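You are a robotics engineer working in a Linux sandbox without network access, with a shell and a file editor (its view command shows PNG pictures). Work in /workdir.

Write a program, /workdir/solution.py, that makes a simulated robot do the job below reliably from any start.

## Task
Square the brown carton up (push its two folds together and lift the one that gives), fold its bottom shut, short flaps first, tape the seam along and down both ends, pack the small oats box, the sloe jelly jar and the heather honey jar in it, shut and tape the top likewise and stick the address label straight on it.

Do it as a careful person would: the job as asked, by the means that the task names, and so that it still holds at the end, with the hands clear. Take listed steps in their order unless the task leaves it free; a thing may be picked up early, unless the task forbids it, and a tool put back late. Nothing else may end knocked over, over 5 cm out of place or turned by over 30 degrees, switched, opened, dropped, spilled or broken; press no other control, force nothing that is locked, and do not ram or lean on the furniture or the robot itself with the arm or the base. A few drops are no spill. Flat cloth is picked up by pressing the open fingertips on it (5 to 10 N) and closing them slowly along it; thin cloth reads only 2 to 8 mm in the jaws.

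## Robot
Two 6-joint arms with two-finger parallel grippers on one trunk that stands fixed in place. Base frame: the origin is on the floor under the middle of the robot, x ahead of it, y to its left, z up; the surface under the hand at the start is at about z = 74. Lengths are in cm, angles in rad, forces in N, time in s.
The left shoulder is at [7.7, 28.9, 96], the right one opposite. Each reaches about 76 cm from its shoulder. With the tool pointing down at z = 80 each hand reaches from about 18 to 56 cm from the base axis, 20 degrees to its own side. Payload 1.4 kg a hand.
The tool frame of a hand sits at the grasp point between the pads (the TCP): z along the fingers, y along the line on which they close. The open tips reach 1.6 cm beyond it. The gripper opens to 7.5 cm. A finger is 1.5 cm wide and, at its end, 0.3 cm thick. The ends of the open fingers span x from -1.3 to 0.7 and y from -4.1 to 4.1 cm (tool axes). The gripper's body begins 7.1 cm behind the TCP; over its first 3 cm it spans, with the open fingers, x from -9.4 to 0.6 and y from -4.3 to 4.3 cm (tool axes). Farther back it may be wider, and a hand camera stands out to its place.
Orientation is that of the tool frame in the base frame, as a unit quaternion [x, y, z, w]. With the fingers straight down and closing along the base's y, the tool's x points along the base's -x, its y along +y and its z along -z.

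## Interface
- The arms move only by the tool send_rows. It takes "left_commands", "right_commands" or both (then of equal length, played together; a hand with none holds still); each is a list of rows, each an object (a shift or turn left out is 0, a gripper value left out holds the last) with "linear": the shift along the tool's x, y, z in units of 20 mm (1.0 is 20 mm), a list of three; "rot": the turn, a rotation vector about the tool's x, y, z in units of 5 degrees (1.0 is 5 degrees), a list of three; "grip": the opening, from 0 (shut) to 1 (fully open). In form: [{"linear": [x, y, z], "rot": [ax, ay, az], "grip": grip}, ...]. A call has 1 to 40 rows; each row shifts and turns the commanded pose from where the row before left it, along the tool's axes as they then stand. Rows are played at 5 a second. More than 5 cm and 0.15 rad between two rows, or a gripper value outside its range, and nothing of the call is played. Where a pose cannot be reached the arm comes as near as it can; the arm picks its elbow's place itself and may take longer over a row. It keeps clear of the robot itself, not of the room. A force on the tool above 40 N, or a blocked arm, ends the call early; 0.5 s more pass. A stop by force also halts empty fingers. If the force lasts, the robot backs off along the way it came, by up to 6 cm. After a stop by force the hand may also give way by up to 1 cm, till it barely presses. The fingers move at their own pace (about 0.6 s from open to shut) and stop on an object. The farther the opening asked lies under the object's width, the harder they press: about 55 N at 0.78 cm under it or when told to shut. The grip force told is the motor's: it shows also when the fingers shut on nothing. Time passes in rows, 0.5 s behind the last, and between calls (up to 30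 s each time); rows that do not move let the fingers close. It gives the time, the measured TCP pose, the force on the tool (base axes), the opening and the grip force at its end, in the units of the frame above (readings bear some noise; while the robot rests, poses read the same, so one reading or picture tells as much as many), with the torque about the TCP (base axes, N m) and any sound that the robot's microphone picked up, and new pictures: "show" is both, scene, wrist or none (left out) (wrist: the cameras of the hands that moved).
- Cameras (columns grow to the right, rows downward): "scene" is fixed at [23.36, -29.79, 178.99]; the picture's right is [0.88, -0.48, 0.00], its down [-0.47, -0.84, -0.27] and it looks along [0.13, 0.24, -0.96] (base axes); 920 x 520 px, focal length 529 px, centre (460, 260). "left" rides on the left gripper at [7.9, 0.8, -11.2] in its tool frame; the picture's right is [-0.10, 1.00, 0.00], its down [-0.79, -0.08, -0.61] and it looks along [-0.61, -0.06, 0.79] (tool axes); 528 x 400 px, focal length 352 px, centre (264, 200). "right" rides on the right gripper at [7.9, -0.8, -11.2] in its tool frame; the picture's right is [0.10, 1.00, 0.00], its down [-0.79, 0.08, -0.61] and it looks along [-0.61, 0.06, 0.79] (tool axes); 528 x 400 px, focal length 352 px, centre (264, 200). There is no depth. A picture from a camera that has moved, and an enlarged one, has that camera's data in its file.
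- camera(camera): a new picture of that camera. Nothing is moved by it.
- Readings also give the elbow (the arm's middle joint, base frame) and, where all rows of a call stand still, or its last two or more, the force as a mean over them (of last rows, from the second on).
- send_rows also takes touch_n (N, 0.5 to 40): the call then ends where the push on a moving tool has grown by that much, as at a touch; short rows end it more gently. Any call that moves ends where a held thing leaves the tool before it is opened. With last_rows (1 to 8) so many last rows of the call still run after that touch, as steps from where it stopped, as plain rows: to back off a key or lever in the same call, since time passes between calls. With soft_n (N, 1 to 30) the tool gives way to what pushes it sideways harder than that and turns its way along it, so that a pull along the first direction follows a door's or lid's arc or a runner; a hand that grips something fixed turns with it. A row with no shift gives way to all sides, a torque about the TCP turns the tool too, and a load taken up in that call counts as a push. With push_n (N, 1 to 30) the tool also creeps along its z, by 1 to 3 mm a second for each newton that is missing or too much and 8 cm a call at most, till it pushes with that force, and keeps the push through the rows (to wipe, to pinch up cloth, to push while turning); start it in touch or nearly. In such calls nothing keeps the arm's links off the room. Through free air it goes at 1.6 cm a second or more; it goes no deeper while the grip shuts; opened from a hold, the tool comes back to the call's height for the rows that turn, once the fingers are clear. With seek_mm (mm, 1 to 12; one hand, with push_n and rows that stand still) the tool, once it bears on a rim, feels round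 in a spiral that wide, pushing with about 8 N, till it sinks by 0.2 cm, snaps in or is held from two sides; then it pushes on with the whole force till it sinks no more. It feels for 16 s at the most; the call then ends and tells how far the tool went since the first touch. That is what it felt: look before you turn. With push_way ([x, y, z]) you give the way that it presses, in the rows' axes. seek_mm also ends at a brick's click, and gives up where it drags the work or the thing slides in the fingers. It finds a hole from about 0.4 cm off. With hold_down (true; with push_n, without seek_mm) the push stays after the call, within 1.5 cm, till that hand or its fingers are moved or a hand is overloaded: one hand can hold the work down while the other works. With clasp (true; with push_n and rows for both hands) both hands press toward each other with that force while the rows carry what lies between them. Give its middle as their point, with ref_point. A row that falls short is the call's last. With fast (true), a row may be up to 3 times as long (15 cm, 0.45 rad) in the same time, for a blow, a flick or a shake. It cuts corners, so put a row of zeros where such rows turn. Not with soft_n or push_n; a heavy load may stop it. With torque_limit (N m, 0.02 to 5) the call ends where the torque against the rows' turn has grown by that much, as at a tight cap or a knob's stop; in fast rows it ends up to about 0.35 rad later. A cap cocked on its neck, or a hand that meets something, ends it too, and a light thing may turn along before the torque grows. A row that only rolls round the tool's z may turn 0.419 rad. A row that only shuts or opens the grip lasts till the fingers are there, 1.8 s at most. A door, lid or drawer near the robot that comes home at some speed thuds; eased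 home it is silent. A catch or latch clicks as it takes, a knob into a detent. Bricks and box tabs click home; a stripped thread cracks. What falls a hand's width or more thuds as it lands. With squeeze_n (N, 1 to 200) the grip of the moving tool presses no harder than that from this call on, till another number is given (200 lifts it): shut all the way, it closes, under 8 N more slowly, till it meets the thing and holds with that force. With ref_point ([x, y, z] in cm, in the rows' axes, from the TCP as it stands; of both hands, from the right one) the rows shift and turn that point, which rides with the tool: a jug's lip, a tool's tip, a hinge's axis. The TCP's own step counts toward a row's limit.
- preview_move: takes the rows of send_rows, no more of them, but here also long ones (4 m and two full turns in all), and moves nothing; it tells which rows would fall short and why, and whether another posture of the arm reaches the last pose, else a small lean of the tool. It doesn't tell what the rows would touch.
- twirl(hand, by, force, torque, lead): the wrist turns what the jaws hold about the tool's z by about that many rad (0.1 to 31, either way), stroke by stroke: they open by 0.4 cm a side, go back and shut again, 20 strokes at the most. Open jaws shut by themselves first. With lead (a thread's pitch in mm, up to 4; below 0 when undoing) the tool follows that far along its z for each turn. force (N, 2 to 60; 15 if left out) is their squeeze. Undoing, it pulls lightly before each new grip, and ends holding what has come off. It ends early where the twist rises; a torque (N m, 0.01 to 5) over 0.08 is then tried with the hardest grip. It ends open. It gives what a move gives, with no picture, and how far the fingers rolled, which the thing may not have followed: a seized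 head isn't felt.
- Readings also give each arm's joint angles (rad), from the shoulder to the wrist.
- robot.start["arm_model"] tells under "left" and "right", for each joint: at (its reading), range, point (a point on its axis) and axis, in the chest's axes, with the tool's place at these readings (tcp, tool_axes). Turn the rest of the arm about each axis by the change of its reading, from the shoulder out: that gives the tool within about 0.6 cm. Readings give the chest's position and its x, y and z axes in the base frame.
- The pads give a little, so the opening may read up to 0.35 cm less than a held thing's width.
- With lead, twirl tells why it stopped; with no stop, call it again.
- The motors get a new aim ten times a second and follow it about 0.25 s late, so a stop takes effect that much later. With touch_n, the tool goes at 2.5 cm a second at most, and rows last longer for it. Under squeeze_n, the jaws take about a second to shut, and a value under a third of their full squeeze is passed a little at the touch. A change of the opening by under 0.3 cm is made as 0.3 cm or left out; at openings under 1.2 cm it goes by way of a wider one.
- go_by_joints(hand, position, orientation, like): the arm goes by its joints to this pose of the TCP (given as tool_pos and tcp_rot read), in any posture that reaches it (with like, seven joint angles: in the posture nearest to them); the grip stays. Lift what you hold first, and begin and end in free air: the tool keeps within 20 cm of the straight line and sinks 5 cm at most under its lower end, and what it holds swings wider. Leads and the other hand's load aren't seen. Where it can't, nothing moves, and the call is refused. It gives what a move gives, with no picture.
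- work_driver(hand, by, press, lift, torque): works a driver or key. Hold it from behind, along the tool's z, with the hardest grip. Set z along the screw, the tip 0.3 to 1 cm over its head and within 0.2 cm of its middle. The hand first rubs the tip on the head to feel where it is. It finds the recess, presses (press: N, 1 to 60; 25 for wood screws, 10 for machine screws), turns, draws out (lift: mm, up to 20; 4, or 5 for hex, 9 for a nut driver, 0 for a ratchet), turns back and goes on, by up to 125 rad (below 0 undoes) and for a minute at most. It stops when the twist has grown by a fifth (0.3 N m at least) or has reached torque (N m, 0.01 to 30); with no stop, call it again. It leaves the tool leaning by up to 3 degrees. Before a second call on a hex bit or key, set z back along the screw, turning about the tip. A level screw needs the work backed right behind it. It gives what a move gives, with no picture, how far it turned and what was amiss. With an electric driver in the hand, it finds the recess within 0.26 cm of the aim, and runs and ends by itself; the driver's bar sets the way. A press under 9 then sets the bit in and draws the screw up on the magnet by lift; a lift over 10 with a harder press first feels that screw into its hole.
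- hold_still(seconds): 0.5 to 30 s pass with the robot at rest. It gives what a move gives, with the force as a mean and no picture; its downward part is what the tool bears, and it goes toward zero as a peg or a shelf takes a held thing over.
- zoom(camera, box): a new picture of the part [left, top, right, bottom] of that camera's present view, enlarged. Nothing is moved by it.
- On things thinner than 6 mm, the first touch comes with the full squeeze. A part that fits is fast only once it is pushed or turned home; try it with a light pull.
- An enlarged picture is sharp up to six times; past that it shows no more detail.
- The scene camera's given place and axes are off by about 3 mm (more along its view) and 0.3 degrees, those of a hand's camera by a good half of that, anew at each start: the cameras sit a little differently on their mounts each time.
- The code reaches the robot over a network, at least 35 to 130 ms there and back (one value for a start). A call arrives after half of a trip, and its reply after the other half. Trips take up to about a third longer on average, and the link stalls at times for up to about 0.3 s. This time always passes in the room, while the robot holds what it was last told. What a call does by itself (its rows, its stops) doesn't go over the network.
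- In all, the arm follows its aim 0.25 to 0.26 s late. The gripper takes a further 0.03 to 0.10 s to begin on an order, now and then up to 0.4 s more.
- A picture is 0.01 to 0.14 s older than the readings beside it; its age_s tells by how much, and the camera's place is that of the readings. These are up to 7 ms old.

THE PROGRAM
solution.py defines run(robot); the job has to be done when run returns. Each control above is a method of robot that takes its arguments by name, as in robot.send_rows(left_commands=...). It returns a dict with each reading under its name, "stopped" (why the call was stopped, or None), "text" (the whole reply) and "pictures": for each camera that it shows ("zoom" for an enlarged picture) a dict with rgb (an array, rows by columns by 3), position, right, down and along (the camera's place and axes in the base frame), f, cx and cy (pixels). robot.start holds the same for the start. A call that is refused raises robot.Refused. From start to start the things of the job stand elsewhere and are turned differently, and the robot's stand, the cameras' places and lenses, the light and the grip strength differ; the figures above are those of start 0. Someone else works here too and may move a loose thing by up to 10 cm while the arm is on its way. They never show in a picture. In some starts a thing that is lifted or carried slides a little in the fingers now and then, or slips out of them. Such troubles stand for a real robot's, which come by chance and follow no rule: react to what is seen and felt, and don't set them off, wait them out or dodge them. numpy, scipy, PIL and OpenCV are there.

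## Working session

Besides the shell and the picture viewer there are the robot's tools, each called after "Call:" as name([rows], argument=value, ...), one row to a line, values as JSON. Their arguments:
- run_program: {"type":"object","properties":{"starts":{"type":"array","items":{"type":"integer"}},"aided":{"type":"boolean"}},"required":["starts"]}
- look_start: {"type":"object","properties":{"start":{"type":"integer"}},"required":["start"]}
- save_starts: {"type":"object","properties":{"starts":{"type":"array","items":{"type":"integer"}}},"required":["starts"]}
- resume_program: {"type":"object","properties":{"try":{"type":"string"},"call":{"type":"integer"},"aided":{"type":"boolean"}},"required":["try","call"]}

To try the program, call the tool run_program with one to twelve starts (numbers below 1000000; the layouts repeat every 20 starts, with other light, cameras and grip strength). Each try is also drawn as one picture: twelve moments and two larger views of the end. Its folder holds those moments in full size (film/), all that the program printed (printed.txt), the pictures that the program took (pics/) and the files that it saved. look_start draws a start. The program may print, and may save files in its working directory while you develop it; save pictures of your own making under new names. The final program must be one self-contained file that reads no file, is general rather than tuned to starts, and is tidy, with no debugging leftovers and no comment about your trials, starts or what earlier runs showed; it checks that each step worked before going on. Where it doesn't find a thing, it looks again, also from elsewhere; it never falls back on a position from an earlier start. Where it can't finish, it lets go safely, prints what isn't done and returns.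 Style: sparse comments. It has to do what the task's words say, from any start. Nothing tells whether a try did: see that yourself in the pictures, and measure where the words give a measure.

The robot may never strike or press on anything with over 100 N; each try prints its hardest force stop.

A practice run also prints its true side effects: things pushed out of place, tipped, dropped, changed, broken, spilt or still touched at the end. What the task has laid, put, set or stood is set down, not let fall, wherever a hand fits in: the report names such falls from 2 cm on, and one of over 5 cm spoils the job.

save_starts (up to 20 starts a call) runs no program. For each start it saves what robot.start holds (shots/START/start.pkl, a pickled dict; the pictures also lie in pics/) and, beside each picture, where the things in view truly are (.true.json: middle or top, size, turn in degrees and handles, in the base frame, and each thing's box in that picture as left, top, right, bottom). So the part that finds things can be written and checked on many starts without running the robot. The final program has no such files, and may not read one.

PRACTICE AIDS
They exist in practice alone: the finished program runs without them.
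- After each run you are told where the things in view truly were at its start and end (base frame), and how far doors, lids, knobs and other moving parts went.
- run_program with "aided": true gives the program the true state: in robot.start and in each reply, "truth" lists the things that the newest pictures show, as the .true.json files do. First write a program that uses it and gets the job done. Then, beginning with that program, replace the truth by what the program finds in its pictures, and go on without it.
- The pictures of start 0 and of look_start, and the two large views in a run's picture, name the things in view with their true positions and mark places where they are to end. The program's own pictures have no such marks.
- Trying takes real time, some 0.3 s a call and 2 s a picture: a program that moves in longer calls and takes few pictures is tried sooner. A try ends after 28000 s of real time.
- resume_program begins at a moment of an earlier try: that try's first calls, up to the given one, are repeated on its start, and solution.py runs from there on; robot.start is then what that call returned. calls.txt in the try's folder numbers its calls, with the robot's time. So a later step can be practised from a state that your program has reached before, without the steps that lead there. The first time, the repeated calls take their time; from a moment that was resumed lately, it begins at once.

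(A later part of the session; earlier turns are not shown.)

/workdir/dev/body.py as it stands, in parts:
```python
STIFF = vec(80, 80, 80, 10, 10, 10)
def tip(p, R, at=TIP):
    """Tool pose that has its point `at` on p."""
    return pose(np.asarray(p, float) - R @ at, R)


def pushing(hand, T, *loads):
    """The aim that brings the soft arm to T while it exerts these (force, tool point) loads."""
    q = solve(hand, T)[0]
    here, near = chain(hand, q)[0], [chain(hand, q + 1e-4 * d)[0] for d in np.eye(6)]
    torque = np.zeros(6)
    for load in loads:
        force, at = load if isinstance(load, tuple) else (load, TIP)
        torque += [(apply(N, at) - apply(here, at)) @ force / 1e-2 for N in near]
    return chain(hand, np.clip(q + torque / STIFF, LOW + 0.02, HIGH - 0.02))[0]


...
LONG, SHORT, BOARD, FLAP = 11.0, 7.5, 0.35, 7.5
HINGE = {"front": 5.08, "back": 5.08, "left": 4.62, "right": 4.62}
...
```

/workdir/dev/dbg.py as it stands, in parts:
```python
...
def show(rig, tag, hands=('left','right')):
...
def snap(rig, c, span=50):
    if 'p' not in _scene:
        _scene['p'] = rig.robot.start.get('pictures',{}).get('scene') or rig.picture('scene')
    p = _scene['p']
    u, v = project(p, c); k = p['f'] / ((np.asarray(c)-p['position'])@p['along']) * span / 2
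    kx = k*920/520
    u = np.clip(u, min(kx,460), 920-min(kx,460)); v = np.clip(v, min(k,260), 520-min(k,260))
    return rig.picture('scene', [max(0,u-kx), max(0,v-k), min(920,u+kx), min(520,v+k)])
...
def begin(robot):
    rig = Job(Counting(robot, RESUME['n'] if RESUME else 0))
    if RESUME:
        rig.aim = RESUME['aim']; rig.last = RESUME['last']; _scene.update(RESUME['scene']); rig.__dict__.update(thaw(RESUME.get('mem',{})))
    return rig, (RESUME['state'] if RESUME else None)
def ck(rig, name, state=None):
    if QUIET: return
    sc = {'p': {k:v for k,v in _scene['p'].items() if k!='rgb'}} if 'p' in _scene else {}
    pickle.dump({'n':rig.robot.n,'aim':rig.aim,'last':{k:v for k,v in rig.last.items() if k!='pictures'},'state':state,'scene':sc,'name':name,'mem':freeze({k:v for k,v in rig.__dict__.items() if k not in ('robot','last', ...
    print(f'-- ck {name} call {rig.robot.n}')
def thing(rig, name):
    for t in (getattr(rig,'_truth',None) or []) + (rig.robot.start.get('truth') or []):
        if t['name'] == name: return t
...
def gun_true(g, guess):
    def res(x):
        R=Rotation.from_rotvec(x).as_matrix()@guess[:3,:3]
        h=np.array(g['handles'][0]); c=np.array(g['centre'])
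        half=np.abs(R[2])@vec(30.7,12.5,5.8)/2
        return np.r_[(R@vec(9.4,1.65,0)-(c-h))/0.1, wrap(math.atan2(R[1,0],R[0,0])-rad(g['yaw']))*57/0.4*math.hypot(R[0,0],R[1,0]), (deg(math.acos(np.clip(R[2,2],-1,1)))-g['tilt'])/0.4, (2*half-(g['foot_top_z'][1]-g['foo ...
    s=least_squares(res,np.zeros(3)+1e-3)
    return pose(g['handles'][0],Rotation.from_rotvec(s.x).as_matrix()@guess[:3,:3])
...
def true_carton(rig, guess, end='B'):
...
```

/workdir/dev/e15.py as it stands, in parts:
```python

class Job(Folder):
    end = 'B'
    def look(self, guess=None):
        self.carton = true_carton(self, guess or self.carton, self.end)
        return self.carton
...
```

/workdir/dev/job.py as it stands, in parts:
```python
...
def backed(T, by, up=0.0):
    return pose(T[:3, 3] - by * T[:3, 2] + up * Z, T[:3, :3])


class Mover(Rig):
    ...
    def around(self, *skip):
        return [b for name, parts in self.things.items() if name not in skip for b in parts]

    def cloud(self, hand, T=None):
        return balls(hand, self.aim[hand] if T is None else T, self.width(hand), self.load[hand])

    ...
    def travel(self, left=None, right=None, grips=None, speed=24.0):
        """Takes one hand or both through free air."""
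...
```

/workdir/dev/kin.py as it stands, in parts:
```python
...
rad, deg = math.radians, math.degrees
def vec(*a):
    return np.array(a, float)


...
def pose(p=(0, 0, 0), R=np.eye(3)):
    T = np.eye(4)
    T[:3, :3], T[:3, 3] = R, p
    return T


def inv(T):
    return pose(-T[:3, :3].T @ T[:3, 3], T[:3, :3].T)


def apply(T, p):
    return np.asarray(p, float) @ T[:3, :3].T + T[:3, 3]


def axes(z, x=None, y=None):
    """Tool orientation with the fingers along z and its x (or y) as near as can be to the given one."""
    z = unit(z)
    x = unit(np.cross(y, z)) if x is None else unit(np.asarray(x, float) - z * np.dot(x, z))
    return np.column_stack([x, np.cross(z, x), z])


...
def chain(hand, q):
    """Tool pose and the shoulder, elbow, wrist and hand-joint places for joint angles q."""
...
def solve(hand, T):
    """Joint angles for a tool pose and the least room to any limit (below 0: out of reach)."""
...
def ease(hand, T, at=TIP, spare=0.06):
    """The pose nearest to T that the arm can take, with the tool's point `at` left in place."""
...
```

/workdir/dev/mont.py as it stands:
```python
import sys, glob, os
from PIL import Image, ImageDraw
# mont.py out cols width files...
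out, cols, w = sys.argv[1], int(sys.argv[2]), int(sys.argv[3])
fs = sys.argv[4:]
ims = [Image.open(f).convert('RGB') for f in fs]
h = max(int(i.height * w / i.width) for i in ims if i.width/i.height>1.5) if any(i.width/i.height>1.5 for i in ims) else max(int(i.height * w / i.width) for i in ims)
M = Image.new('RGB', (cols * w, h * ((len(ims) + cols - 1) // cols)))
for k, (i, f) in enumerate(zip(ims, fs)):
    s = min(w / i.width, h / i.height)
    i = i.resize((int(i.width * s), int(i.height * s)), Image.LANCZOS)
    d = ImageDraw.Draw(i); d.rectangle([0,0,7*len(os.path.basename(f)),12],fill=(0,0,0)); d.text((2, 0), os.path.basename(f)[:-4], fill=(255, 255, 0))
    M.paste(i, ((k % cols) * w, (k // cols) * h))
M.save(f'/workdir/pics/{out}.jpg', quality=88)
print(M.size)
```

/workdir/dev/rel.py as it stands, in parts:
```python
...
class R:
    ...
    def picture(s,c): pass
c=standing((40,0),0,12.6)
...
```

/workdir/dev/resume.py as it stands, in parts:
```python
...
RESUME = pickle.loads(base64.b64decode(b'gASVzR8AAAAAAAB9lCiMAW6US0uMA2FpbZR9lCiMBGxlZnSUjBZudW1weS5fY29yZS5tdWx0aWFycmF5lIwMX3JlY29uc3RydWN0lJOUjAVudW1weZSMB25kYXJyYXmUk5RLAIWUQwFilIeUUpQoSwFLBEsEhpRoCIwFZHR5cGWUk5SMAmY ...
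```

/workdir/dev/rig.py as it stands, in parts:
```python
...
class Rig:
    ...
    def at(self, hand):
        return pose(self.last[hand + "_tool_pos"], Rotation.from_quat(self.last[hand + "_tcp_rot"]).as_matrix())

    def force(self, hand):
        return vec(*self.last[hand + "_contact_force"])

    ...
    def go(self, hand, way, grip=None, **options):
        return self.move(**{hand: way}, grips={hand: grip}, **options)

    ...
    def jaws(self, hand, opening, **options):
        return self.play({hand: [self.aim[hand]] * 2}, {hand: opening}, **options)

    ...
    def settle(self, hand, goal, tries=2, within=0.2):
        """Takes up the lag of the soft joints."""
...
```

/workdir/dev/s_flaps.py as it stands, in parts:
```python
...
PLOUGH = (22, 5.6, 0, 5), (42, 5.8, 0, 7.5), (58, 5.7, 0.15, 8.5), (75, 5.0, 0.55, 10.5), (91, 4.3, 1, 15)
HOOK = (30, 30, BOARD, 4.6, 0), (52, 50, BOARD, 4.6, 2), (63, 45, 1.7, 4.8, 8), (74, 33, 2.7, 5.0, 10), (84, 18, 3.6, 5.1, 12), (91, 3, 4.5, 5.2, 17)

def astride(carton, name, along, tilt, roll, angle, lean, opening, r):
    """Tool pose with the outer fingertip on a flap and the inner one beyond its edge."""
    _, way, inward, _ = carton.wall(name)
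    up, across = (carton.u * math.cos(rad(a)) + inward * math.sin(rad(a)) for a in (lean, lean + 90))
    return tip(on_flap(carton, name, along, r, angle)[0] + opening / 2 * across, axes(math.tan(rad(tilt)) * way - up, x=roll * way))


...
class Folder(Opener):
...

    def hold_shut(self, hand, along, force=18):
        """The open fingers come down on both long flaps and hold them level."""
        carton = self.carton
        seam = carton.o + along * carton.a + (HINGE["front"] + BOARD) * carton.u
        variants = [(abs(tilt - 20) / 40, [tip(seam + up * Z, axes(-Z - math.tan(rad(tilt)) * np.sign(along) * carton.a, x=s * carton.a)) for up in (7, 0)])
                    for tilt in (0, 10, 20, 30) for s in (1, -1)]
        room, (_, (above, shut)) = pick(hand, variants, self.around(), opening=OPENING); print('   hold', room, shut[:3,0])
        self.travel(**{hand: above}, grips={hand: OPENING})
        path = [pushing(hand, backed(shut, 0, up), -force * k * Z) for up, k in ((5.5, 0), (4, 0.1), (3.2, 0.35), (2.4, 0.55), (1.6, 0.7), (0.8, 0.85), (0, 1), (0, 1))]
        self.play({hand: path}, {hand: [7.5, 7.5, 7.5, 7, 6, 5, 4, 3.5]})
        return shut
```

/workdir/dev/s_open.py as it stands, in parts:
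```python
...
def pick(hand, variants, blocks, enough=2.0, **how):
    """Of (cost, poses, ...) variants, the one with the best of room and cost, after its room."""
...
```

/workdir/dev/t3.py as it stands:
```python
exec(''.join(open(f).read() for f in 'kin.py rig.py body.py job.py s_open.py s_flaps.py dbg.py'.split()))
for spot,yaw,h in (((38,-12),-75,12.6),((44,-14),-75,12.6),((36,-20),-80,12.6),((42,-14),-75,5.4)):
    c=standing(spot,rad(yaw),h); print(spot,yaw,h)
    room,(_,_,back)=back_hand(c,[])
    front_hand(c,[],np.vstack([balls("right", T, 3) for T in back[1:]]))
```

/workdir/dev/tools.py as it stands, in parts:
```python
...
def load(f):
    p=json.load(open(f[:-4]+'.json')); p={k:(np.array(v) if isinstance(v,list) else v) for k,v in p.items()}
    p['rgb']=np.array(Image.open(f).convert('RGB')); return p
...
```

Call:
resume_program(try="049_start7", call=75, aided=true)

```text
start 7: the program ran to its end; ended at 157 s after 32 calls; force stops 0; side effects: parcel back bottom is still touched; parcel front bottom is still touched; picture: runs/052_start7/film.png
truly, at the start (base frame, cm): brown carton middle [38.3, -16.7, 74.2], turned -110.0 degrees; small oats box middle [46.3, 27.3, 75.8], turned 80.0 degrees; brown carton inside top [34.1, -15.2, 81.8], turned -110.0 degrees; sloe jelly jar middle [28.2, 15.1, 77.1], turned -118.0 degrees; heather honey jar middle [23.0, 27.1, 77.1], turned 69.0 degrees; address label middle [45.1, 9.6, 81.5], turned -124.0 degrees; brown carton left bottom flap middle [31.5, -10.5, 74.8], turned to 0.0 degrees (shut 90.0, open 0.0); brown carton front bottom flap middle [29.9, -13.7, 74.2], turned to 0.0 degrees (shut 90.0, open 0.0); brown carton left wall middle [39.5, -13.4, 74.8],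 turned to 2.0 degrees (shut 90.0, open 0.0); label feeder middle [47.3, 8.1, 77.7], turned -124.0 degrees; brown carton back bottom flap middle [24.8, -27.8, 75.1], turned to 0.0 degrees (shut 90.0, open 0.0); brown carton back wall middle [33.2, -30.8, 75.1], turned to 178.0 degrees (shut 90.0, open 0.0); brown carton left top flap middle [47.5, -16.3, 74.8], turned to 0.0 degrees (shut 90.0, open 0.0); brown carton front top flap middle [46.6, -19.7, 74.2], turned to 0.0 degrees (shut 90.0, open 0.0); brown carton back top flap middle [41.6, -33.8, 75.1], turned to 0.0 degrees (shut 90.0, open 0.0)
truly, at the end (base frame, cm): brown carton middle [30.4, -14.3, 86.6], turned -80.0 degrees; small oats box middle [46.3, 27.3, 75.8], turned 80.0 degrees; brown carton inside top [38.0, -13.0, 91.1], turned -80.0 degrees; heather honey jar middle [23.0, 27.1, 77.1], turned 69.0 degrees; address label middle [45.1, 9.6, 81.5], turned -124.0 degrees; brown carton right bottom flap middle [39.3, -20.3, 90.7], turned to 99.5 degrees (shut 90.0, open 0.0); brown carton left bottom flap middle [36.8, -5.8, 91.3], turned to 89.6 degrees (shut 90.0, open 0.0); brown carton back bottom flap middle [41.9, -12.4, 92.4], turned to 78.7 degrees (shut 90.0, open 0.0); brown carton front bottom flap middle [34.2, -13.6, 91.9], turned to 87.5 degrees (shut 90.0, open 0.0); brown carton right wall middle [39.9, -24.1, 86.6], turned to 89.7 degrees (shut 90.0, open 0.0); brown carton left wall middle [36.2, -2.0, 86.6], turned to 89.7 degrees (shut 90.0, open 0.0); brown carton back wall middle [45.6, -11.8, 86.6], turned to 90.3 degrees (shut 90.0, open 0.0); brown carton left top flap middle [36.1, -1.9, 78.1], turned to -1.3 degrees (shut 90.0, open 0.0); brown carton front top flap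 middle [30.3, -14.3, 77.8], turned to -1.4 degrees (shut 90.0, open 0.0); brown carton back top flap middle [45.2, -11.8, 77.8], turned to 6.0 degrees (shut 90.0, open 0.0); label feeder middle [47.3, 8.1, 77.7], turned -124.0 degrees
truly, parts that move: brown carton left bottom flap turns from 90 (shut) to 0 (open) degrees: 0 at the start, 0 to 98.7 on the way, 89.6 at the end; brown carton front bottom flap turns from 90 (shut) to 0 (open) degrees: 0 at the start, -3.1 to 90.4 on the way, 87.5 at the end; brown carton left wall turns from 90 (shut) to 0 (open) degrees: 2 at the start, 2 to 91 on the way, 89.7 at the end; brown carton back bottom flap turns from 90 (shut) to 0 (open) degrees: 0 at the start, 0 to 79.3 on the way, 78.7 at the end; brown carton back wall turns from 90 (shut) to 0 (open) degrees: 178 at the start, 89 to 178 on the way, 90.3 at the end; brown carton left top flap turns from 90 (shut) to 0 (open) degrees: 0 at the start, -1.3 to 0 on the way, -1.3 at the end; brown carton front top flap turns from 90 (shut) to 0 (open) degrees: 0 at the start, -1.4 to 4.2 on the way, -1.4 at the end; brown carton back top flap turns from 90 (shut) to 0 (open) degrees: 0 at the start, 0 to 6 on the way, 6 at the end
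   o[ 38.1 -12.4  86.6] yaw-74  th87.4 lB=99 rB=100
[-0.37  0.16 -0.91] [ 0.93  0.07 -0.37] ['j3:8.8', 'j3:9.3', 'j5:14.6', 'self:12.7', 'self:13.2', 'j5:14.6', 'j5:14.6', 'j3:12.0']
   back 2.0
   o[ 37.7 -12.5  86.6] yaw-75  th87.5 lB=97 rB=100
1.1333333333333333 [ -5.33 -12.04  10.88] [ 0.54  0.   -0.84] [ 0.54  0.36 -0.76] ['other:4.5', 'other:2.9', 'other:3.0', 'other:3.6', 'other:4.1', 'other:4.0']
   front 2.0
22 [0.39 0.29 0.51]   o[ 38.3 -12.8  86.6] yaw-78  th91.1 fB=19 kB=12 lB=90 rB=100
42 [ 0.57 -0.57  1.32]   o[ 38.3 -12.7  86.6] yaw-78  th90.2 fB=42 kB=12 lB=90 rB=100
58 [0.62 0.14 0.69]   o[ 38.2 -12.6  86.6] yaw-78  th90.1 fB=47 kB=12 lB=90 rB=100
75 [0.67 0.23 1.27]   o[ 38.2 -12.6  86.6] yaw-78  th90.1 fB=79 kB=12 lB=90 rB=100
91 [0.85 0.81 0.97]   o[ 38.2 -12.7  86.6] yaw-78  th90.1 fB=90 kB=12 lB=90 rB=100
30 [-0.55  0.19  0.84]   o[ 38.1 -12.8  86.7] yaw-78  th89.4 fB=90 kB=29 lB=90 rB=100
52 [-0.6   0.19  0.88]   o[ 37.8 -12.9  86.8] yaw-78  th88.7 fB=90 kB=48 lB=90 rB=100
63 [-0.53  0.7   1.  ]   o[ 37.3 -13.2  86.6] yaw-80  th89.7 fB=90 kB=51 lB=90 rB=100 fT=4
74 [-0.48  1.11  1.22]   o[ 37.3 -13.2  86.6] yaw-81  th89.8 fB=90 kB=71 lB=90 rB=100 fT=4
84 [-0.48  0.42  0.75]   o[ 37.4 -13.1  86.6] yaw-80  th89.7 fB=90 kB=79 lB=92 rB=100
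91 [-0.61 -1.29  0.14]   o[ 38.  -13.   86.6] yaw-80  th89.7 fB=88 kB=79 lB=90 rB=100 kT=6
   o[ 38.  -13.   86.6] yaw-80  th89.7 fB=88 kB=79 lB=90 rB=100 kT=6
-- ck long call 107
```

```bash
cd /workdir/dev; sed -n '/^def grasp/,$p' ../runs/011_start13/solution.py | head -40; cat s1.py
```

```text
def grasp(alpha,u0,w0=-0.9):
    z=vec(math.sin(rad(alpha)),0,-math.cos(rad(alpha)))
    return pose((u0,0,w0),axes(z,x=X))
def run(robot):
    rig, st = begin(robot)
    c, e, n = flat_frame(robot)
    Gun = pose((35.8,-63.9,76.9), turn(Z, rad(11)))
    G = grasp(15, 4.5)
    rig.swing(right=pose(12*Z)@Gun@G, left=view_pose('left', c+8*e+6*Z, [vec(0.2,-1,-0.5),vec(0,-1,-0.7),vec(0.4,-1,-0.7)], (32,36)), grips={'right':6,'left':0})
    rig.settle('right', pose(12*Z)@Gun@G); show(rig,'above'); rig.picture('right')
    rig.shift('right', -12*Z, speed=8); rig.settle('right', Gun@G); show(rig,'down'); rig.picture('right')
    rig.jaws('right', 0); show(rig,'shut'); snap(rig, apply(Gun,vec(8,0,0)), 45); others(rig); rig.picture('right')
    rig.shift('right', 12*Z, speed=8); show(rig,'lift'); snap(rig, apply(Gun,vec(8,0,12)), 45); others(rig)
    t = -e
    P = c + 20*e + 2.5*Z
    rig.swing(right=[pose(22*Z)@Gun@G, gun_at(P+8*Z,t,rad(30))@G]); show(rig,'upright'); snap(rig, P+10*Z, 45); others(rig); rig.picture('left')
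    ck(rig,'up',(c,e,n,G,P,t))
    for k in range(2):
        rig.go('right', gun_at(P-3*Z,t,rad(30))@G, speed=4); show(rig,'press')
        break
    rig.picture('left'); others(rig)
    rig.shift('right', 8*t, speed=5); show(rig,'drag'); rig.picture('left'); others(rig)
    rig.shift('right', 6*t, speed=5); show(rig,'drag'); rig.picture('left'); others(rig); snap(rig, P+8*t, 35)
    ck(rig,'laid',(c,e,n,G,P,t))
    rig.shift('right', 6*Z+2*t, speed=5); show(rig,'up'); rig.picture('left'); others(rig); snap(rig, P+8*t, 35); carton_state(rig)
exec(open('tools.py').read())
import itertools
guns=[]
for s in range(20):
    T={}
    for c in ['scene','left','right']:
        for t in json.load(open(f'/workdir/shots/{s}/pics/000_{c}.true.json'))['things']: T[t['name']]=t
    g=T.get('red tape gun')
    if g: guns.append((s,g))
print(guns[0])
def grasp(alpha,sx,u0):
    z=vec(math.sin(rad(alpha)),0,-math.cos(rad(alpha)))
    return pose((u0,0,-0.8),axes(z,x=sx*X))
ROLLER=vec(22.9,-3.35,0)
def gun_at(P,t,psi):
    u=-Z*math.cos(psi)-t*math.sin(psi); v=-t*math.cos(psi)+Z*math.sin(psi)
    R=np.column_stack([u,v,np.cross(u,v)])
    return pose(P-R@ROLLER,R)
def sweep(c,t,H):
    L=12.3
    return [gun_at(c+a*t+(H+dz)*Z,t,rad(p)) for a,dz,p in [(-L-2,-5,-8),(-L,-5,-8),(-L,0,-8),(-L+1,1.2,0),(-5,1.2,25),(3,1.2,50),(L-1,1.2,60),(L,-6,60),(L,-6,30)]]
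for sx in (-1,1):
  for alpha in (-20,0,20,40):
    G=grasp(alpha,sx,1 if sx<0 else 5)
    pk=[]
    for s,g in guns:
        h=g['handles'][0] if 'handles' in g else g['centre']
        pk.append(solve('right',pose(h,turn(Z,rad(g['yaw'])))@G)[1])
    res=[]
    for az in range(0,360,15):
        t=vec(math.cos(rad(az)),math.sin(rad(az)),0)
        for x in range(34,62,6):
            for y in range(-44,10,8):
                c=vec(x,y,0)
                r=[min(solve('right',T@G)[1] for T in sweep(c,t,H)) for H in (91.5,84.5)]
                res.append((round(min(r),2),az,x,y,np.round(r,2).tolist()))
    res.sort(reverse=True)
    print(sx,alpha,'pick',np.round(np.sort(pk)[[0,1,3,len(pk)//2,-1]],2),res[:4])
```

```bash
cd /workdir/dev; python3 - <<'E'
s=open('s_flaps.py').read()
s=s.replace("(63, 45, 1.7, 4.8, 8), (74, 33, 2.7, 5.0, 10), (84, 18, 3.6, 5.1, 12), (91, 3, 4.5, 5.2, 17)","(63, 38, 1.9, 4.8, 9), (73, 16, 3.0, 5.0, 11), (83, -3, 3.7, 5.1, 12), (91, -3, 4.5, 5.2, 19)")
i=s.index("    def hold_shut")
s=s[:i]+'''    def hold_shut(self, along, force=19):
        """The left hand's open fingers press both long flaps down."""
        carton = self.carton
        variants = [(abs(tilt - 30) / 40, [astride(carton, "front", along, tilt, -1, 90, 0, 5.0, 5.0)]) for tilt in (20, 30, 40)]
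        room, (_, (shut,)) = pick("left", variants, self.around(), opening=5.0, other=self.cloud("right")); print('   hold', room, shut[:3,0])
        self.go("left", [pushing("left", self.at("left"), -3 * Z), backed(self.at("left"), 0, 3)], speed=10)
        self.travel(left=backed(shut, 0, 3), grips={"left": 5.0})
        self.go("left", [backed(shut, 0, 0.5), pushing("left", shut, -force * Z)], speed=8)
        self.held = shut
'''
open('s_flaps.py','w').write(s)
open('s_tape.py','w').write('''

# ---------------------------------------------------------------- taping

ROLLER, WHEEL, WEIGHT = vec(22.9, -3.35, 0), 1.25, vec(11, 1, 0)
GRIP = pose((4.5, 0, -0.9), axes(vec(math.sin(rad(18)), 0, -math.cos(rad(18))), x=X))
GUN = vec((-4.5, 0, 0, 1.7), (-1.5, 0, 0, 1.7), (12.4, 2.6, 0, 3.0), *[(12.4 + 3.3 * math.cos(a), 2.6 + 3.3 * math.sin(a), w, 2.1) for a in np.radians(np.arange(0, 360, 45)) for w in (-1.2, 1.2)],
          *[(u, v, w, 1.3) for u, v in ((22.9, -3.35), (20.5, -1.5), (18, -2.5)) for w in (-1.7, 1.7)])


def gun_at(p, way, slope):
    """The gun with its roller at p; its handle leans by `slope` the way that it goes."""
    u, v = -Z * math.cos(rad(slope)) - way * math.sin(rad(slope)), Z * math.sin(rad(slope)) - way * math.cos(rad(slope))
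    return tip(p, np.column_stack([u, v, np.cross(u, v)]), ROLLER)


class Taper(Folder):
    def wielding(self, gun, force=0 * Z):
        back = inv(self.grip)
        return pushing("right", ease("right", gun @ self.grip, apply(back, ROLLER)), (5 * Z, apply(back, WEIGHT)), (force, apply(back, ROLLER)))

    def take_gun(self):
        T = self.gun @ GRIP
        self.travel(right=backed(T, 0, 7), grips={"right": 6})
        self.go("right", backed(T, 0, 1), speed=8)
        self.settle("right", T)
        self.jaws("right", 0, squeeze_n=200)
        self.grip, self.home = GRIP, self.gun
        self.load["right"] = np.column_stack([apply(inv(GRIP), GUN[:, :3]), GUN[:, 3]])
        del self.things["gun"]
        self.go("right", [self.wielding(self.gun), self.wielding(backed(self.gun, 0, 10))], speed=8)
''')
s=open('e15.py').read().replace('Job(Folder)','Job(Taper)')
s+='''    if at == 'long':
        rig.hold_shut(-7); rig.look()
        rig.go('right',[pushing('right',rig.at('right'),-3*Z),backed(rig.at('right'),0,5)],speed=10); rig.look(); ck(rig,'held'); at='held'
    if at == 'held':
        rig.take_gun(); show(rig,'gun'); c=rig.look()
        rig.travel(right=rig.wielding(gun_at(c.o+16*c.a,-c.a,-8))); show(rig,'ready'); rig.look(); ck(rig,'gun'); snap(rig,c.o+8*c.a,45); rig.picture('left')
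'''
open('e15.py','w').write(s)
E
sed -i 's/s_flaps.py dbg.py/s_flaps.py s_tape.py dbg.py/' rel.py t3.py
echo 'cd /workdir/dev; [ -n "$2" ] && python3 res.py $2 $3; ./build.sh kin.py rig.py body.py job.py s_open.py s_flaps.py s_tape.py $(ls s_pack.py 2>/dev/null) dbg.py $([ -n "$2" ] && echo resume.py) $1' > b.sh; chmod +x b.sh; ./b.sh e15.py 49 short
```

```text
049_start7 call 75
built
```

Call:
resume_program(try="049_start7", call=75, aided=true)

```text
start 7: the program ran to its end; ended at 190 s after 48 calls; force stops 0; side effects: parcel back bottom is still touched; parcel front bottom is still touched; parcel gun is still touched; picture: runs/053_start7/film.png
truly, at the start (base frame, cm): brown carton middle [38.3, -16.7, 74.2], turned -110.0 degrees; small oats box middle [46.3, 27.3, 75.8], turned 80.0 degrees; brown carton inside top [34.1, -15.2, 81.8], turned -110.0 degrees; sloe jelly jar middle [28.2, 15.1, 77.1], turned -118.0 degrees; heather honey jar middle [23.0, 27.1, 77.1], turned 69.0 degrees; address label middle [45.1, 9.6, 81.5], turned -124.0 degrees; brown carton left bottom flap middle [31.5, -10.5, 74.8], turned to 0.0 degrees (shut 90.0, open 0.0); brown carton front bottom flap middle [29.9, -13.7, 74.2], turned to 0.0 degrees (shut 90.0, open 0.0); brown carton left wall middle [39.5, -13.4, 74.8], turned to 2.0 degrees (shut 90.0, open 0.0); label feeder middle [47.3, 8.1, 77.7], turned -124.0 degrees; brown carton back bottom flap middle [24.8, -27.8, 75.1], turned to 0.0 degrees (shut 90.0, open 0.0); brown carton back wall middle [33.2, -30.8, 75.1], turned to 178.0 degrees (shut 90.0, open 0.0); brown carton left top flap middle [47.5, -16.3, 74.8], turned to 0.0 degrees (shut 90.0, open 0.0); brown carton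 front top flap middle [46.6, -19.7, 74.2], turned to 0.0 degrees (shut 90.0, open 0.0); brown carton back top flap middle [41.6, -33.8, 75.1], turned to 0.0 degrees (shut 90.0, open 0.0)
truly, at the end (base frame, cm): brown carton middle [30.2, -14.4, 86.6], turned -80.0 degrees; small oats box middle [46.3, 27.3, 75.8], turned 80.0 degrees; brown carton inside top [37.8, -13.0, 91.1], turned -80.0 degrees; sloe jelly jar middle [28.2, 15.1, 77.1], turned -118.0 degrees; address label middle [45.1, 9.6, 81.5], turned -124.0 degrees; brown carton left bottom flap middle [36.5, -5.8, 90.7], turned to 99.6 degrees (shut 90.0, open 0.0); brown carton left wall middle [35.9, -2.1, 86.6], turned to 89.2 degrees (shut 90.0, open 0.0); red tape gun middle [41.4, -35.9, 100.5], turned 53.0 degrees; brown carton front bottom flap middle [34.0, -13.7, 91.7], turned to 90.8 degrees (shut 90.0, open 0.0); brown carton back bottom flap middle [41.6, -12.6, 91.6], turned to 90.9 degrees (shut 90.0, open 0.0); brown carton back wall middle [45.4, -11.9, 86.6], turned to 90.8 degrees (shut 90.0, open 0.0); brown carton left top flap middle [35.9, -2.0, 78.1], turned to -1.3 degrees (shut 90.0, open 0.0); brown carton right bottom flap middle [39.1, -20.5, 90.5], turned to 102.0 degrees (shut 90.0, open 0.0); brown carton front top flap middle [30.2, -14.4, 77.8], turned to 0.8 degrees (shut 90.0, open 0.0); brown carton right wall middle [39.7, -24.2, 86.6], turned to 89.2 degrees (shut 90.0, open 0.0); label feeder middle [47.3, 8.1, 77.7], turned -124.0 degrees
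truly, parts that move: brown carton left bottom flap turns from 90 (shut) to 0 (open) degrees: 0 at the start, 0 to 99.8 on the way, 99.6 at the end; brown carton front bottom flap turns from 90 (shut) to 0 (open) degrees: 0 at the start, -3.1 to 90.8 on the way, 90.8 at the end; brown carton left wall turns from 90 (shut) to 0 (open) degrees: 2 at the start, 2 to 90.9 on the way, 89.2 at the end; brown carton back bottom flap turns from 90 (shut) to 0 (open) degrees: 0 at the start, 0 to 90.9 on the way, 90.9 at the end; brown carton back wall turns from 90 (shut) to 0 (open) degrees: 178 at the start, 89.1 to 178 on the way, 90.8 at the end; brown carton left top flap turns from 90 (shut) to 0 (open) degrees: 0 at the start, -1.3 to 0 on the way, -1.3 at the end; brown carton front top flap turns from 90 (shut) to 0 (open) degrees: 0 at the start, -0.2 to 5.1 on the way, 0.8 at the end; brown carton back top flap turns from 90 (shut) to 0 (open) degrees: 0 at the start, 0 to 4.3 on the way, 4.2 at the end
   o[ 38.1 -12.4  86.6] yaw-74  th87.4 lB=99 rB=100
[-0.37  0.16 -0.91] [ 0.93  0.07 -0.37] ['j3:8.8', 'j3:9.3', 'j5:14.6', 'self:12.7', 'j5:14.6', 'j5:14.6', 'j3:6.4', 'j3:7.5']
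   back 2.0
   o[ 38.  -12.8  86.6] yaw-73  th87.7 kB=9 lB=96 rB=100
1.1333333333333333 [ -5.33 -12.04  10.88] [ 0.54  0.   -0.84] [ 0.54  0.36 -0.76] ['other:4.5', 'other:3.0', 'other:3.0', 'other:3.6', 'other:4.1', 'other:4.0']
   front 2.0
22 [0.46 0.22 0.58]   o[ 38.3 -12.7  86.6] yaw-78  th91.0 fB=19 kB=12 lB=90 rB=100
42 [ 0.53 -0.61  1.3 ]   o[ 38.2 -12.7  86.6] yaw-78  th90.5 fB=42 kB=12 lB=90 rB=100
58 [0.54 0.17 0.77]   o[ 38.2 -12.7  86.6] yaw-78  th90.4 fB=48 kB=12 lB=90 rB=100
75 [0.6  0.2  1.25]   o[ 38.2 -12.7  86.6] yaw-78  th90.4 fB=79 kB=12 lB=90 rB=100
91 [0.8  0.74 0.96]   o[ 38.2 -12.7  86.6] yaw-78  th90.4 fB=90 kB=12 lB=90 rB=100
30 [-0.54  0.21  0.88]   o[ 38.1 -12.8  86.6] yaw-78  th89.6 fB=90 kB=29 lB=90 rB=100
52 [-0.69  0.29  0.99]   o[ 37.7 -13.   86.8] yaw-78  th88.7 fB=90 kB=48 lB=90 rB=100
63 [-0.73  1.04  0.82]   o[ 37.2 -13.2  86.6] yaw-80  th89.3 fB=90 kB=53 lB=90 rB=100 fT=5
73 [-0.65  1.28  1.22]   o[ 37.4 -13.2  86.6] yaw-80  th89.3 fB=90 kB=78 lB=90 rB=100 fT=4
83 [-0.6   0.7   0.77]   o[ 37.5 -13.2  86.6] yaw-80  th89.2 fB=90 kB=90 lB=90 rB=100
91 [-0.75  0.05  0.26]   o[ 37.8 -13.1  86.6] yaw-80  th89.2 fB=91 kB=91 lB=97 rB=100 kT=4
   o[ 37.8 -13.1  86.6] yaw-80  th89.2 fB=91 kB=91 lB=97 rB=100 kT=4
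-- ck long call 107
   hold 2.0 [-0.13  0.75 -0.64]
   o[ 37.7 -13.1  86.6] yaw-80  th89.1 fB=91 kB=91 lB=100 rB=102 kT=4
   o[ 37.8 -13.1  86.6] yaw-80  th89.2 fB=91 kB=91 lB=100 rB=102 kT=4
-- ck held call 113
[183.3] gun | l [35.7 -3.7 92.6] e[ 4.3 -5.4  7.7] r20.2 F[-1  2 21] w5.02 | r [ 39.9 -55.9  85.5] e[-1.5  0.3 -2.8] r5.8 F[-1  2 -6] w2.18
   o[ 37.8 -13.1  86.6] yaw-80  th89.3 fB=91 kB=91 lB=100 rB=102 kT=4
[189.6] ready | l [35.7 -3.7 92.6] e[ 4.3 -5.4  7.7] r20.2 F[-2  2 21] w5.02 | r [ 42.4 -34.6 105.3] e[-1.   0.1 -2.7] r7.1 F[ 2 -3 -1] w2.18
   o[ 37.8 -13.1  86.6] yaw-80  th89.3 fB=91 kB=91 lB=100 rB=102 kT=4
-- ck gun call 121
```

```bash
cd /workdir/dev; python3 mont.py z 2 760 $(ls ../runs/053_start7/pics/*.png | tail -2)
```

```text
(1520, 429)
```

View /workdir/pics/z.jpg

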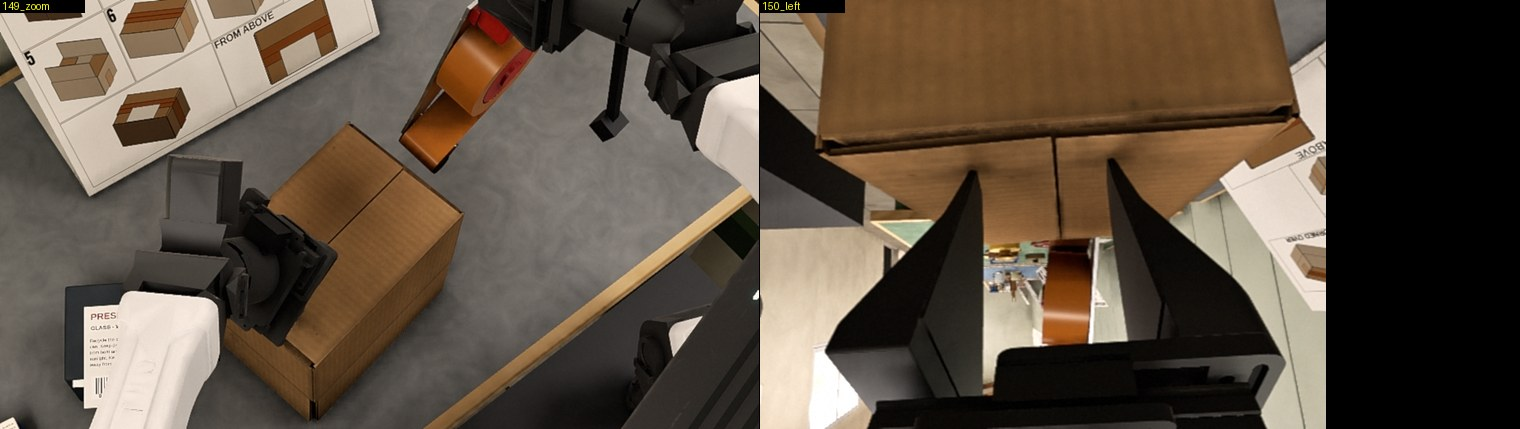

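```bash
cd /workdir/dev; cat > e16.py <<'E'
class Job(Taper):
    end = 'B'
    def look(self, guess=None):
        self.carton = true_carton(self, guess or self.carton, self.end)
        return self.carton
def gun_look(rig, tag, fix=False, pic=True):
    c = rig.look()
    g = thing(rig,'red tape gun'); T = gun_true(g, rig.at('right')@inv(rig.grip))
    M = c.T[:3,:3].T; r = M@(apply(T,ROLLER)-c.o); m = M@(apply(rig.at('right')@inv(rig.grip),ROLLER)-c.o)
    print('  ', tag, 'roller', np.round(r,1), 'read-true', np.round(m-r,1), 'psi %.0f' % deg(math.atan2(T[:3,0]@c.a, -T[2,0])), 'axis', np.round(M@T[:3,2],2), 'F', np.round(M@rig.force('right')), [x for x in rig._truth if 'tape' in x['name'] and 'gun' not in x['name']])
    if fix: rig.grip = inv(T)@rig.at('right')
    if pic: snap(rig, c.o+5*Z+6*c.a, 36)
    return c
def run(robot):
    rig, st = begin(robot); at = RESUME['name']
    c = gun_look(rig,'start',True,False)
    top = HINGE['front']+BOARD
    W = lambda a,u,psi,fa=0,fu=0: rig.wielding(gun_at(c.o+a*c.a+u*c.u,-c.a,psi), fa*c.a+fu*c.u)
    rig.go('right', W(14.5,0,-8), speed=6); gun_look(rig,'near',True,False)
    rig.go('right', [W(12.6,0,-8), W(12.6,0,-8,-6)], speed=4); gun_look(rig,'press')
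    rig.go('right', W(12.6,top-1,-8,-6), speed=4); gun_look(rig,'up')
    rig.go('right', [W(12.6,top,-8,-5), W(12.2,top+0.9,-4,-3,-3), W(11.3,top+1.25,0,0,-6), W(6,top+1.25,15,-1,-7)], speed=4); gun_look(rig,'top'); rig.picture('left')
    ck(rig,'ontop')
E
./b.sh e16.py 53 gun
```

```text
053_start7 call 121
built
```

Call:
resume_program(try="053_start7", call=121, aided=true)

```text
start 7: the program ran to its end; ended at 202 s after 13 calls; force stops 0; side effects: parcel back bottom is still touched; parcel front bottom is still touched; parcel gun is still touched; picture: runs/054_start7/film.png
truly, at the start (base frame, cm): brown carton middle [38.3, -16.7, 74.2], turned -110.0 degrees; small oats box middle [46.3, 27.3, 75.8], turned 80.0 degrees; brown carton inside top [34.1, -15.2, 81.8], turned -110.0 degrees; sloe jelly jar middle [28.2, 15.1, 77.1], turned -118.0 degrees; heather honey jar middle [23.0, 27.1, 77.1], turned 69.0 degrees; address label middle [45.1, 9.6, 81.5], turned -124.0 degrees; brown carton left bottom flap middle [31.5, -10.5, 74.8], turned to 0.0 degrees (shut 90.0, open 0.0); brown carton front bottom flap middle [29.9, -13.7, 74.2], turned to 0.0 degrees (shut 90.0, open 0.0); brown carton left wall middle [39.5, -13.4, 74.8], turned to 2.0 degrees (shut 90.0, open 0.0); label feeder middle [47.3, 8.1, 77.7], turned -124.0 degrees; brown carton back bottom flap middle [24.8, -27.8, 75.1], turned to 0.0 degrees (shut 90.0, open 0.0); brown carton back wall middle [33.2, -30.8, 75.1], turned to 178.0 degrees (shut 90.0, open 0.0); brown carton left top flap middle [47.5, -16.3, 74.8], turned to 0.0 degrees (shut 90.0, open 0.0); brown carton front top flap middle [46.6, -19.7, 74.2], turned to 0.0 degrees (shut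 90.0, open 0.0); brown carton back top flap middle [41.6, -33.8, 75.1], turned to 0.0 degrees (shut 90.0, open 0.0)
truly, at the end (base frame, cm): brown carton middle [30.2, -14.4, 86.6], turned -80.0 degrees; small oats box middle [46.3, 27.3, 75.8], turned 80.0 degrees; brown carton inside top [37.8, -13.0, 91.1], turned -80.0 degrees; sloe jelly jar middle [28.2, 15.1, 77.1], turned -118.0 degrees; address label middle [45.1, 9.6, 81.5], turned -124.0 degrees; brown carton left bottom flap middle [36.5, -5.8, 90.7], turned to 99.5 degrees (shut 90.0, open 0.0); brown carton left wall middle [35.9, -2.1, 86.6], turned to 89.2 degrees (shut 90.0, open 0.0); red tape gun middle [36.7, -24.8, 104.4], turned -104.0 degrees; brown carton front bottom flap middle [34.0, -13.7, 91.7], turned to 90.8 degrees (shut 90.0, open 0.0); brown carton back bottom flap middle [41.6, -12.6, 91.6], turned to 91.0 degrees (shut 90.0, open 0.0); brown carton back wall middle [45.4, -11.9, 86.6], turned to 90.8 degrees (shut 90.0, open 0.0); brown carton left top flap middle [35.9, -2.0, 78.1], turned to -1.2 degrees (shut 90.0, open 0.0); brown carton right bottom flap middle [39.1, -20.5, 90.5], turned to 102.0 degrees (shut 90.0, open 0.0); brown carton front top flap middle [30.2, -14.4, 77.8], turned to 0.7 degrees (shut 90.0, open 0.0); brown carton right wall middle [39.7, -24.2, 86.6], turned to 89.2 degrees (shut 90.0, open 0.0); label feeder middle [47.3, 8.1, 77.7], turned -124.0 degrees
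truly, parts that move: brown carton left bottom flap turns from 90 (shut) to 0 (open) degrees: 0 at the start, 0 to 99.8 on the way, 99.5 at the end; brown carton front bottom flap turns from 90 (shut) to 0 (open) degrees: 0 at the start, -3.1 to 90.8 on the way, 90.8 at the end; brown carton left wall turns from 90 (shut) to 0 (open) degrees: 2 at the start, 2 to 90.9 on the way, 89.2 at the end; brown carton back bottom flap turns from 90 (shut) to 0 (open) degrees: 0 at the start, 0 to 91 on the way, 91 at the end; brown carton back wall turns from 90 (shut) to 0 (open) degrees: 178 at the start, 89.1 to 178 on the way, 90.8 at the end; brown carton left top flap turns from 90 (shut) to 0 (open) degrees: 0 at the start, -1.3 to 0 on the way, -1.2 at the end; brown carton front top flap turns from 90 (shut) to 0 (open) degrees: 0 at the start, -0.2 to 5.1 on the way, 0.7 at the end; brown carton back top flap turns from 90 (shut) to 0 (open) degrees: 0 at the start, 0 to 4.3 on the way, 4.2 at the end
   o[ 37.8 -13.1  86.6] yaw-80  th89.3 fB=91 kB=91 lB=100 rB=102 kT=4
   start roller [16.4  1.7  1.2] read-true [-0.4 -1.4 -0.3] psi -7 axis [-0.07 -0.99 -0.13] F [ 3.  1. -1.] []
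   o[ 37.8 -13.1  86.6] yaw-80  th89.3 fB=91 kB=91 lB=100 rB=102 kT=4
   near roller [14.3 -0.1  0.1] read-true [0.  0.1 0.1] psi -9 axis [ 0.05 -1.   -0.02] F [-2. -3. -6.] []
   o[ 37.8 -13.1  86.6] yaw-80  th89.3 fB=91 kB=91 lB=100 rB=102 kT=4
   press roller [12.7  0.5  0.8] read-true [-0.5 -0.1  0. ] psi -8 axis [ 0.01 -1.   -0.02] F [ 7.  0. -4.] []
   o[ 37.8 -13.1  86.6] yaw-80  th89.3 fB=91 kB=91 lB=100 rB=102 kT=4
   up roller [12.7 -0.2  4.4] read-true [-0.5 -0.   0. ] psi -8 axis [ 0. -1. -0.] F [ 5. -2. -5.] []
   o[ 37.8 -13.1  86.6] yaw-80  th89.3 fB=91 kB=91 lB=100 rB=102 kT=4
   top roller [12.5 -5.4  3.6] read-true [-0.1  0.   0.1] psi 25 axis [-0.1  -0.98  0.16] F [ 7. -1. -5.] []
-- ck ontop call 134
```

```bash
cd /workdir/dev; python3 mont.py z 2 760 $(ls ../runs/054_start7/pics/*{zoom,left}.png | sort | tail -4)
```

```text
(1520, 858)
```

View /workdir/pics/z.jpg

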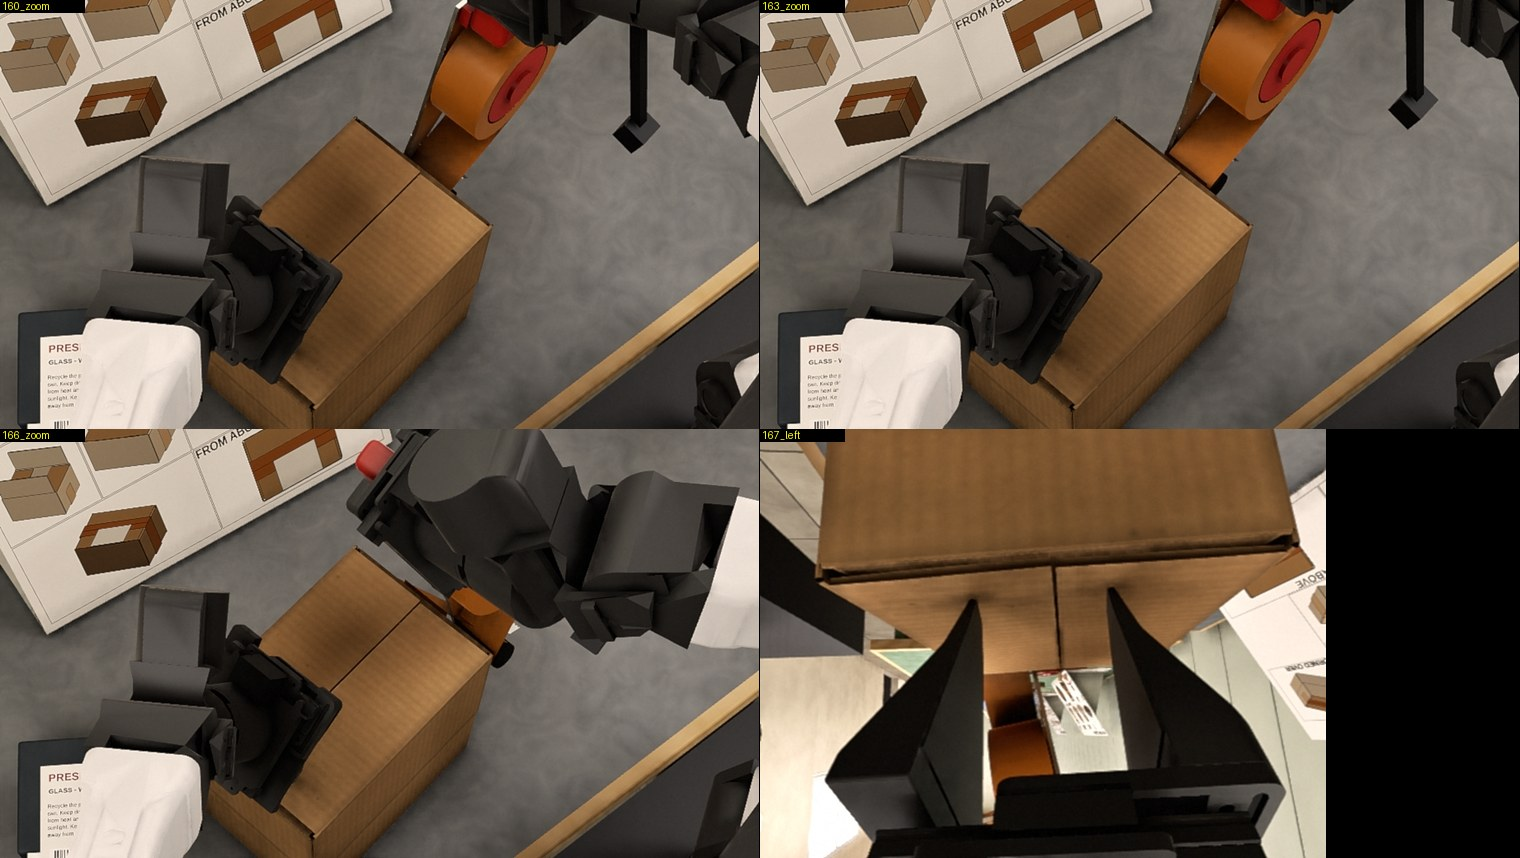

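```bash
cd /workdir/dev; python3 - <<'E'
s=open('body.py').read()
s=s.replace('''def pushing(hand, T, *loads):''','''def stiffness(hand, T, at):
    """Force for each cm that a point of the tool is held off its aim."""
    q = solve(hand, T)[0]
    J = np.array([apply(chain(hand, q + 1e-4 * d)[0], at) - apply(chain(hand, q)[0], at) for d in np.eye(6)]) / 1e-4
    return np.linalg.inv(J.T @ (J / STIFF[:, None]) / 100)


def pushing(hand, T, *loads):''')
open('body.py','w').write(s)
s=open('s_tape.py').read()
s+='''
    def roller(self):
        return apply(self.at("right") @ inv(self.grip), ROLLER)

    def roll(self, steps):
        """Takes the roller through (along, up, slope, facing, press) steps, taking up the tape's pull as it shows."""
        c = self.carton
        for a, u, slope, facing, press in steps:
            out = c.a * math.cos(rad(facing)) + c.u * math.sin(rad(facing))
            tangents = np.array([np.cross(out, c.b), c.b])
            goal = c.o + a * c.a + u * c.u
            gun = gun_at(goal, -c.a, slope)
            for _ in range(4):
                self.go("right", self.wielding(gun, self.pull @ tangents - press * out), speed=6)
                miss = goal - self.roller()
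                K = stiffness("right", self.at("right"), apply(inv(self.grip), ROLLER))
                print(f'({a:.1f},{u:.1f}) miss', np.round(np.r_[tangents @ miss, out @ miss],1), 'pull', np.round(self.pull,1), end='; ')
                self.pull = np.clip(self.pull + 0.6 * tangents @ K @ (tangents @ miss @ tangents), (-2, -4), (14, 4))
                if np.linalg.norm(tangents @ miss) < 0.9:
                    break
        print()
'''
open('s_tape.py','w').write(s)
s=open('e16.py').read()
s=s[:s.index("    rig.go('right', [W(12.6,0,-8)")]+'''    print(np.linalg.inv(c.T[:3,:3].T@stiffness('right',rig.at('right'),apply(inv(rig.grip),ROLLER))@c.T[:3,:3]))
    rig.pull=vec(0,0); rig.roll([(12.6,0,-8,0,5)]); gun_look(rig,'press',pic=False)
    rig.pull=vec(2,0); rig.roll([(12.6,u,-8,0,5) for u in (1.5,3,4.5,6)]); gun_look(rig,'up')
    rig.roll([(12.3,top+1.3,-8,30,2),(11,top+1.3,-4,80,4),(9,top+1.25,0,90,6),(7,top+1.25,6,90,6),(5,top+1.25,12,90,6)]); gun_look(rig,'top'); rig.picture('left')
    ck(rig,'ontop')
'''
open('e16.py','w').write(s)
E
./b.sh e16.py 53 gun
```

```text
053_start7 call 121
built
```

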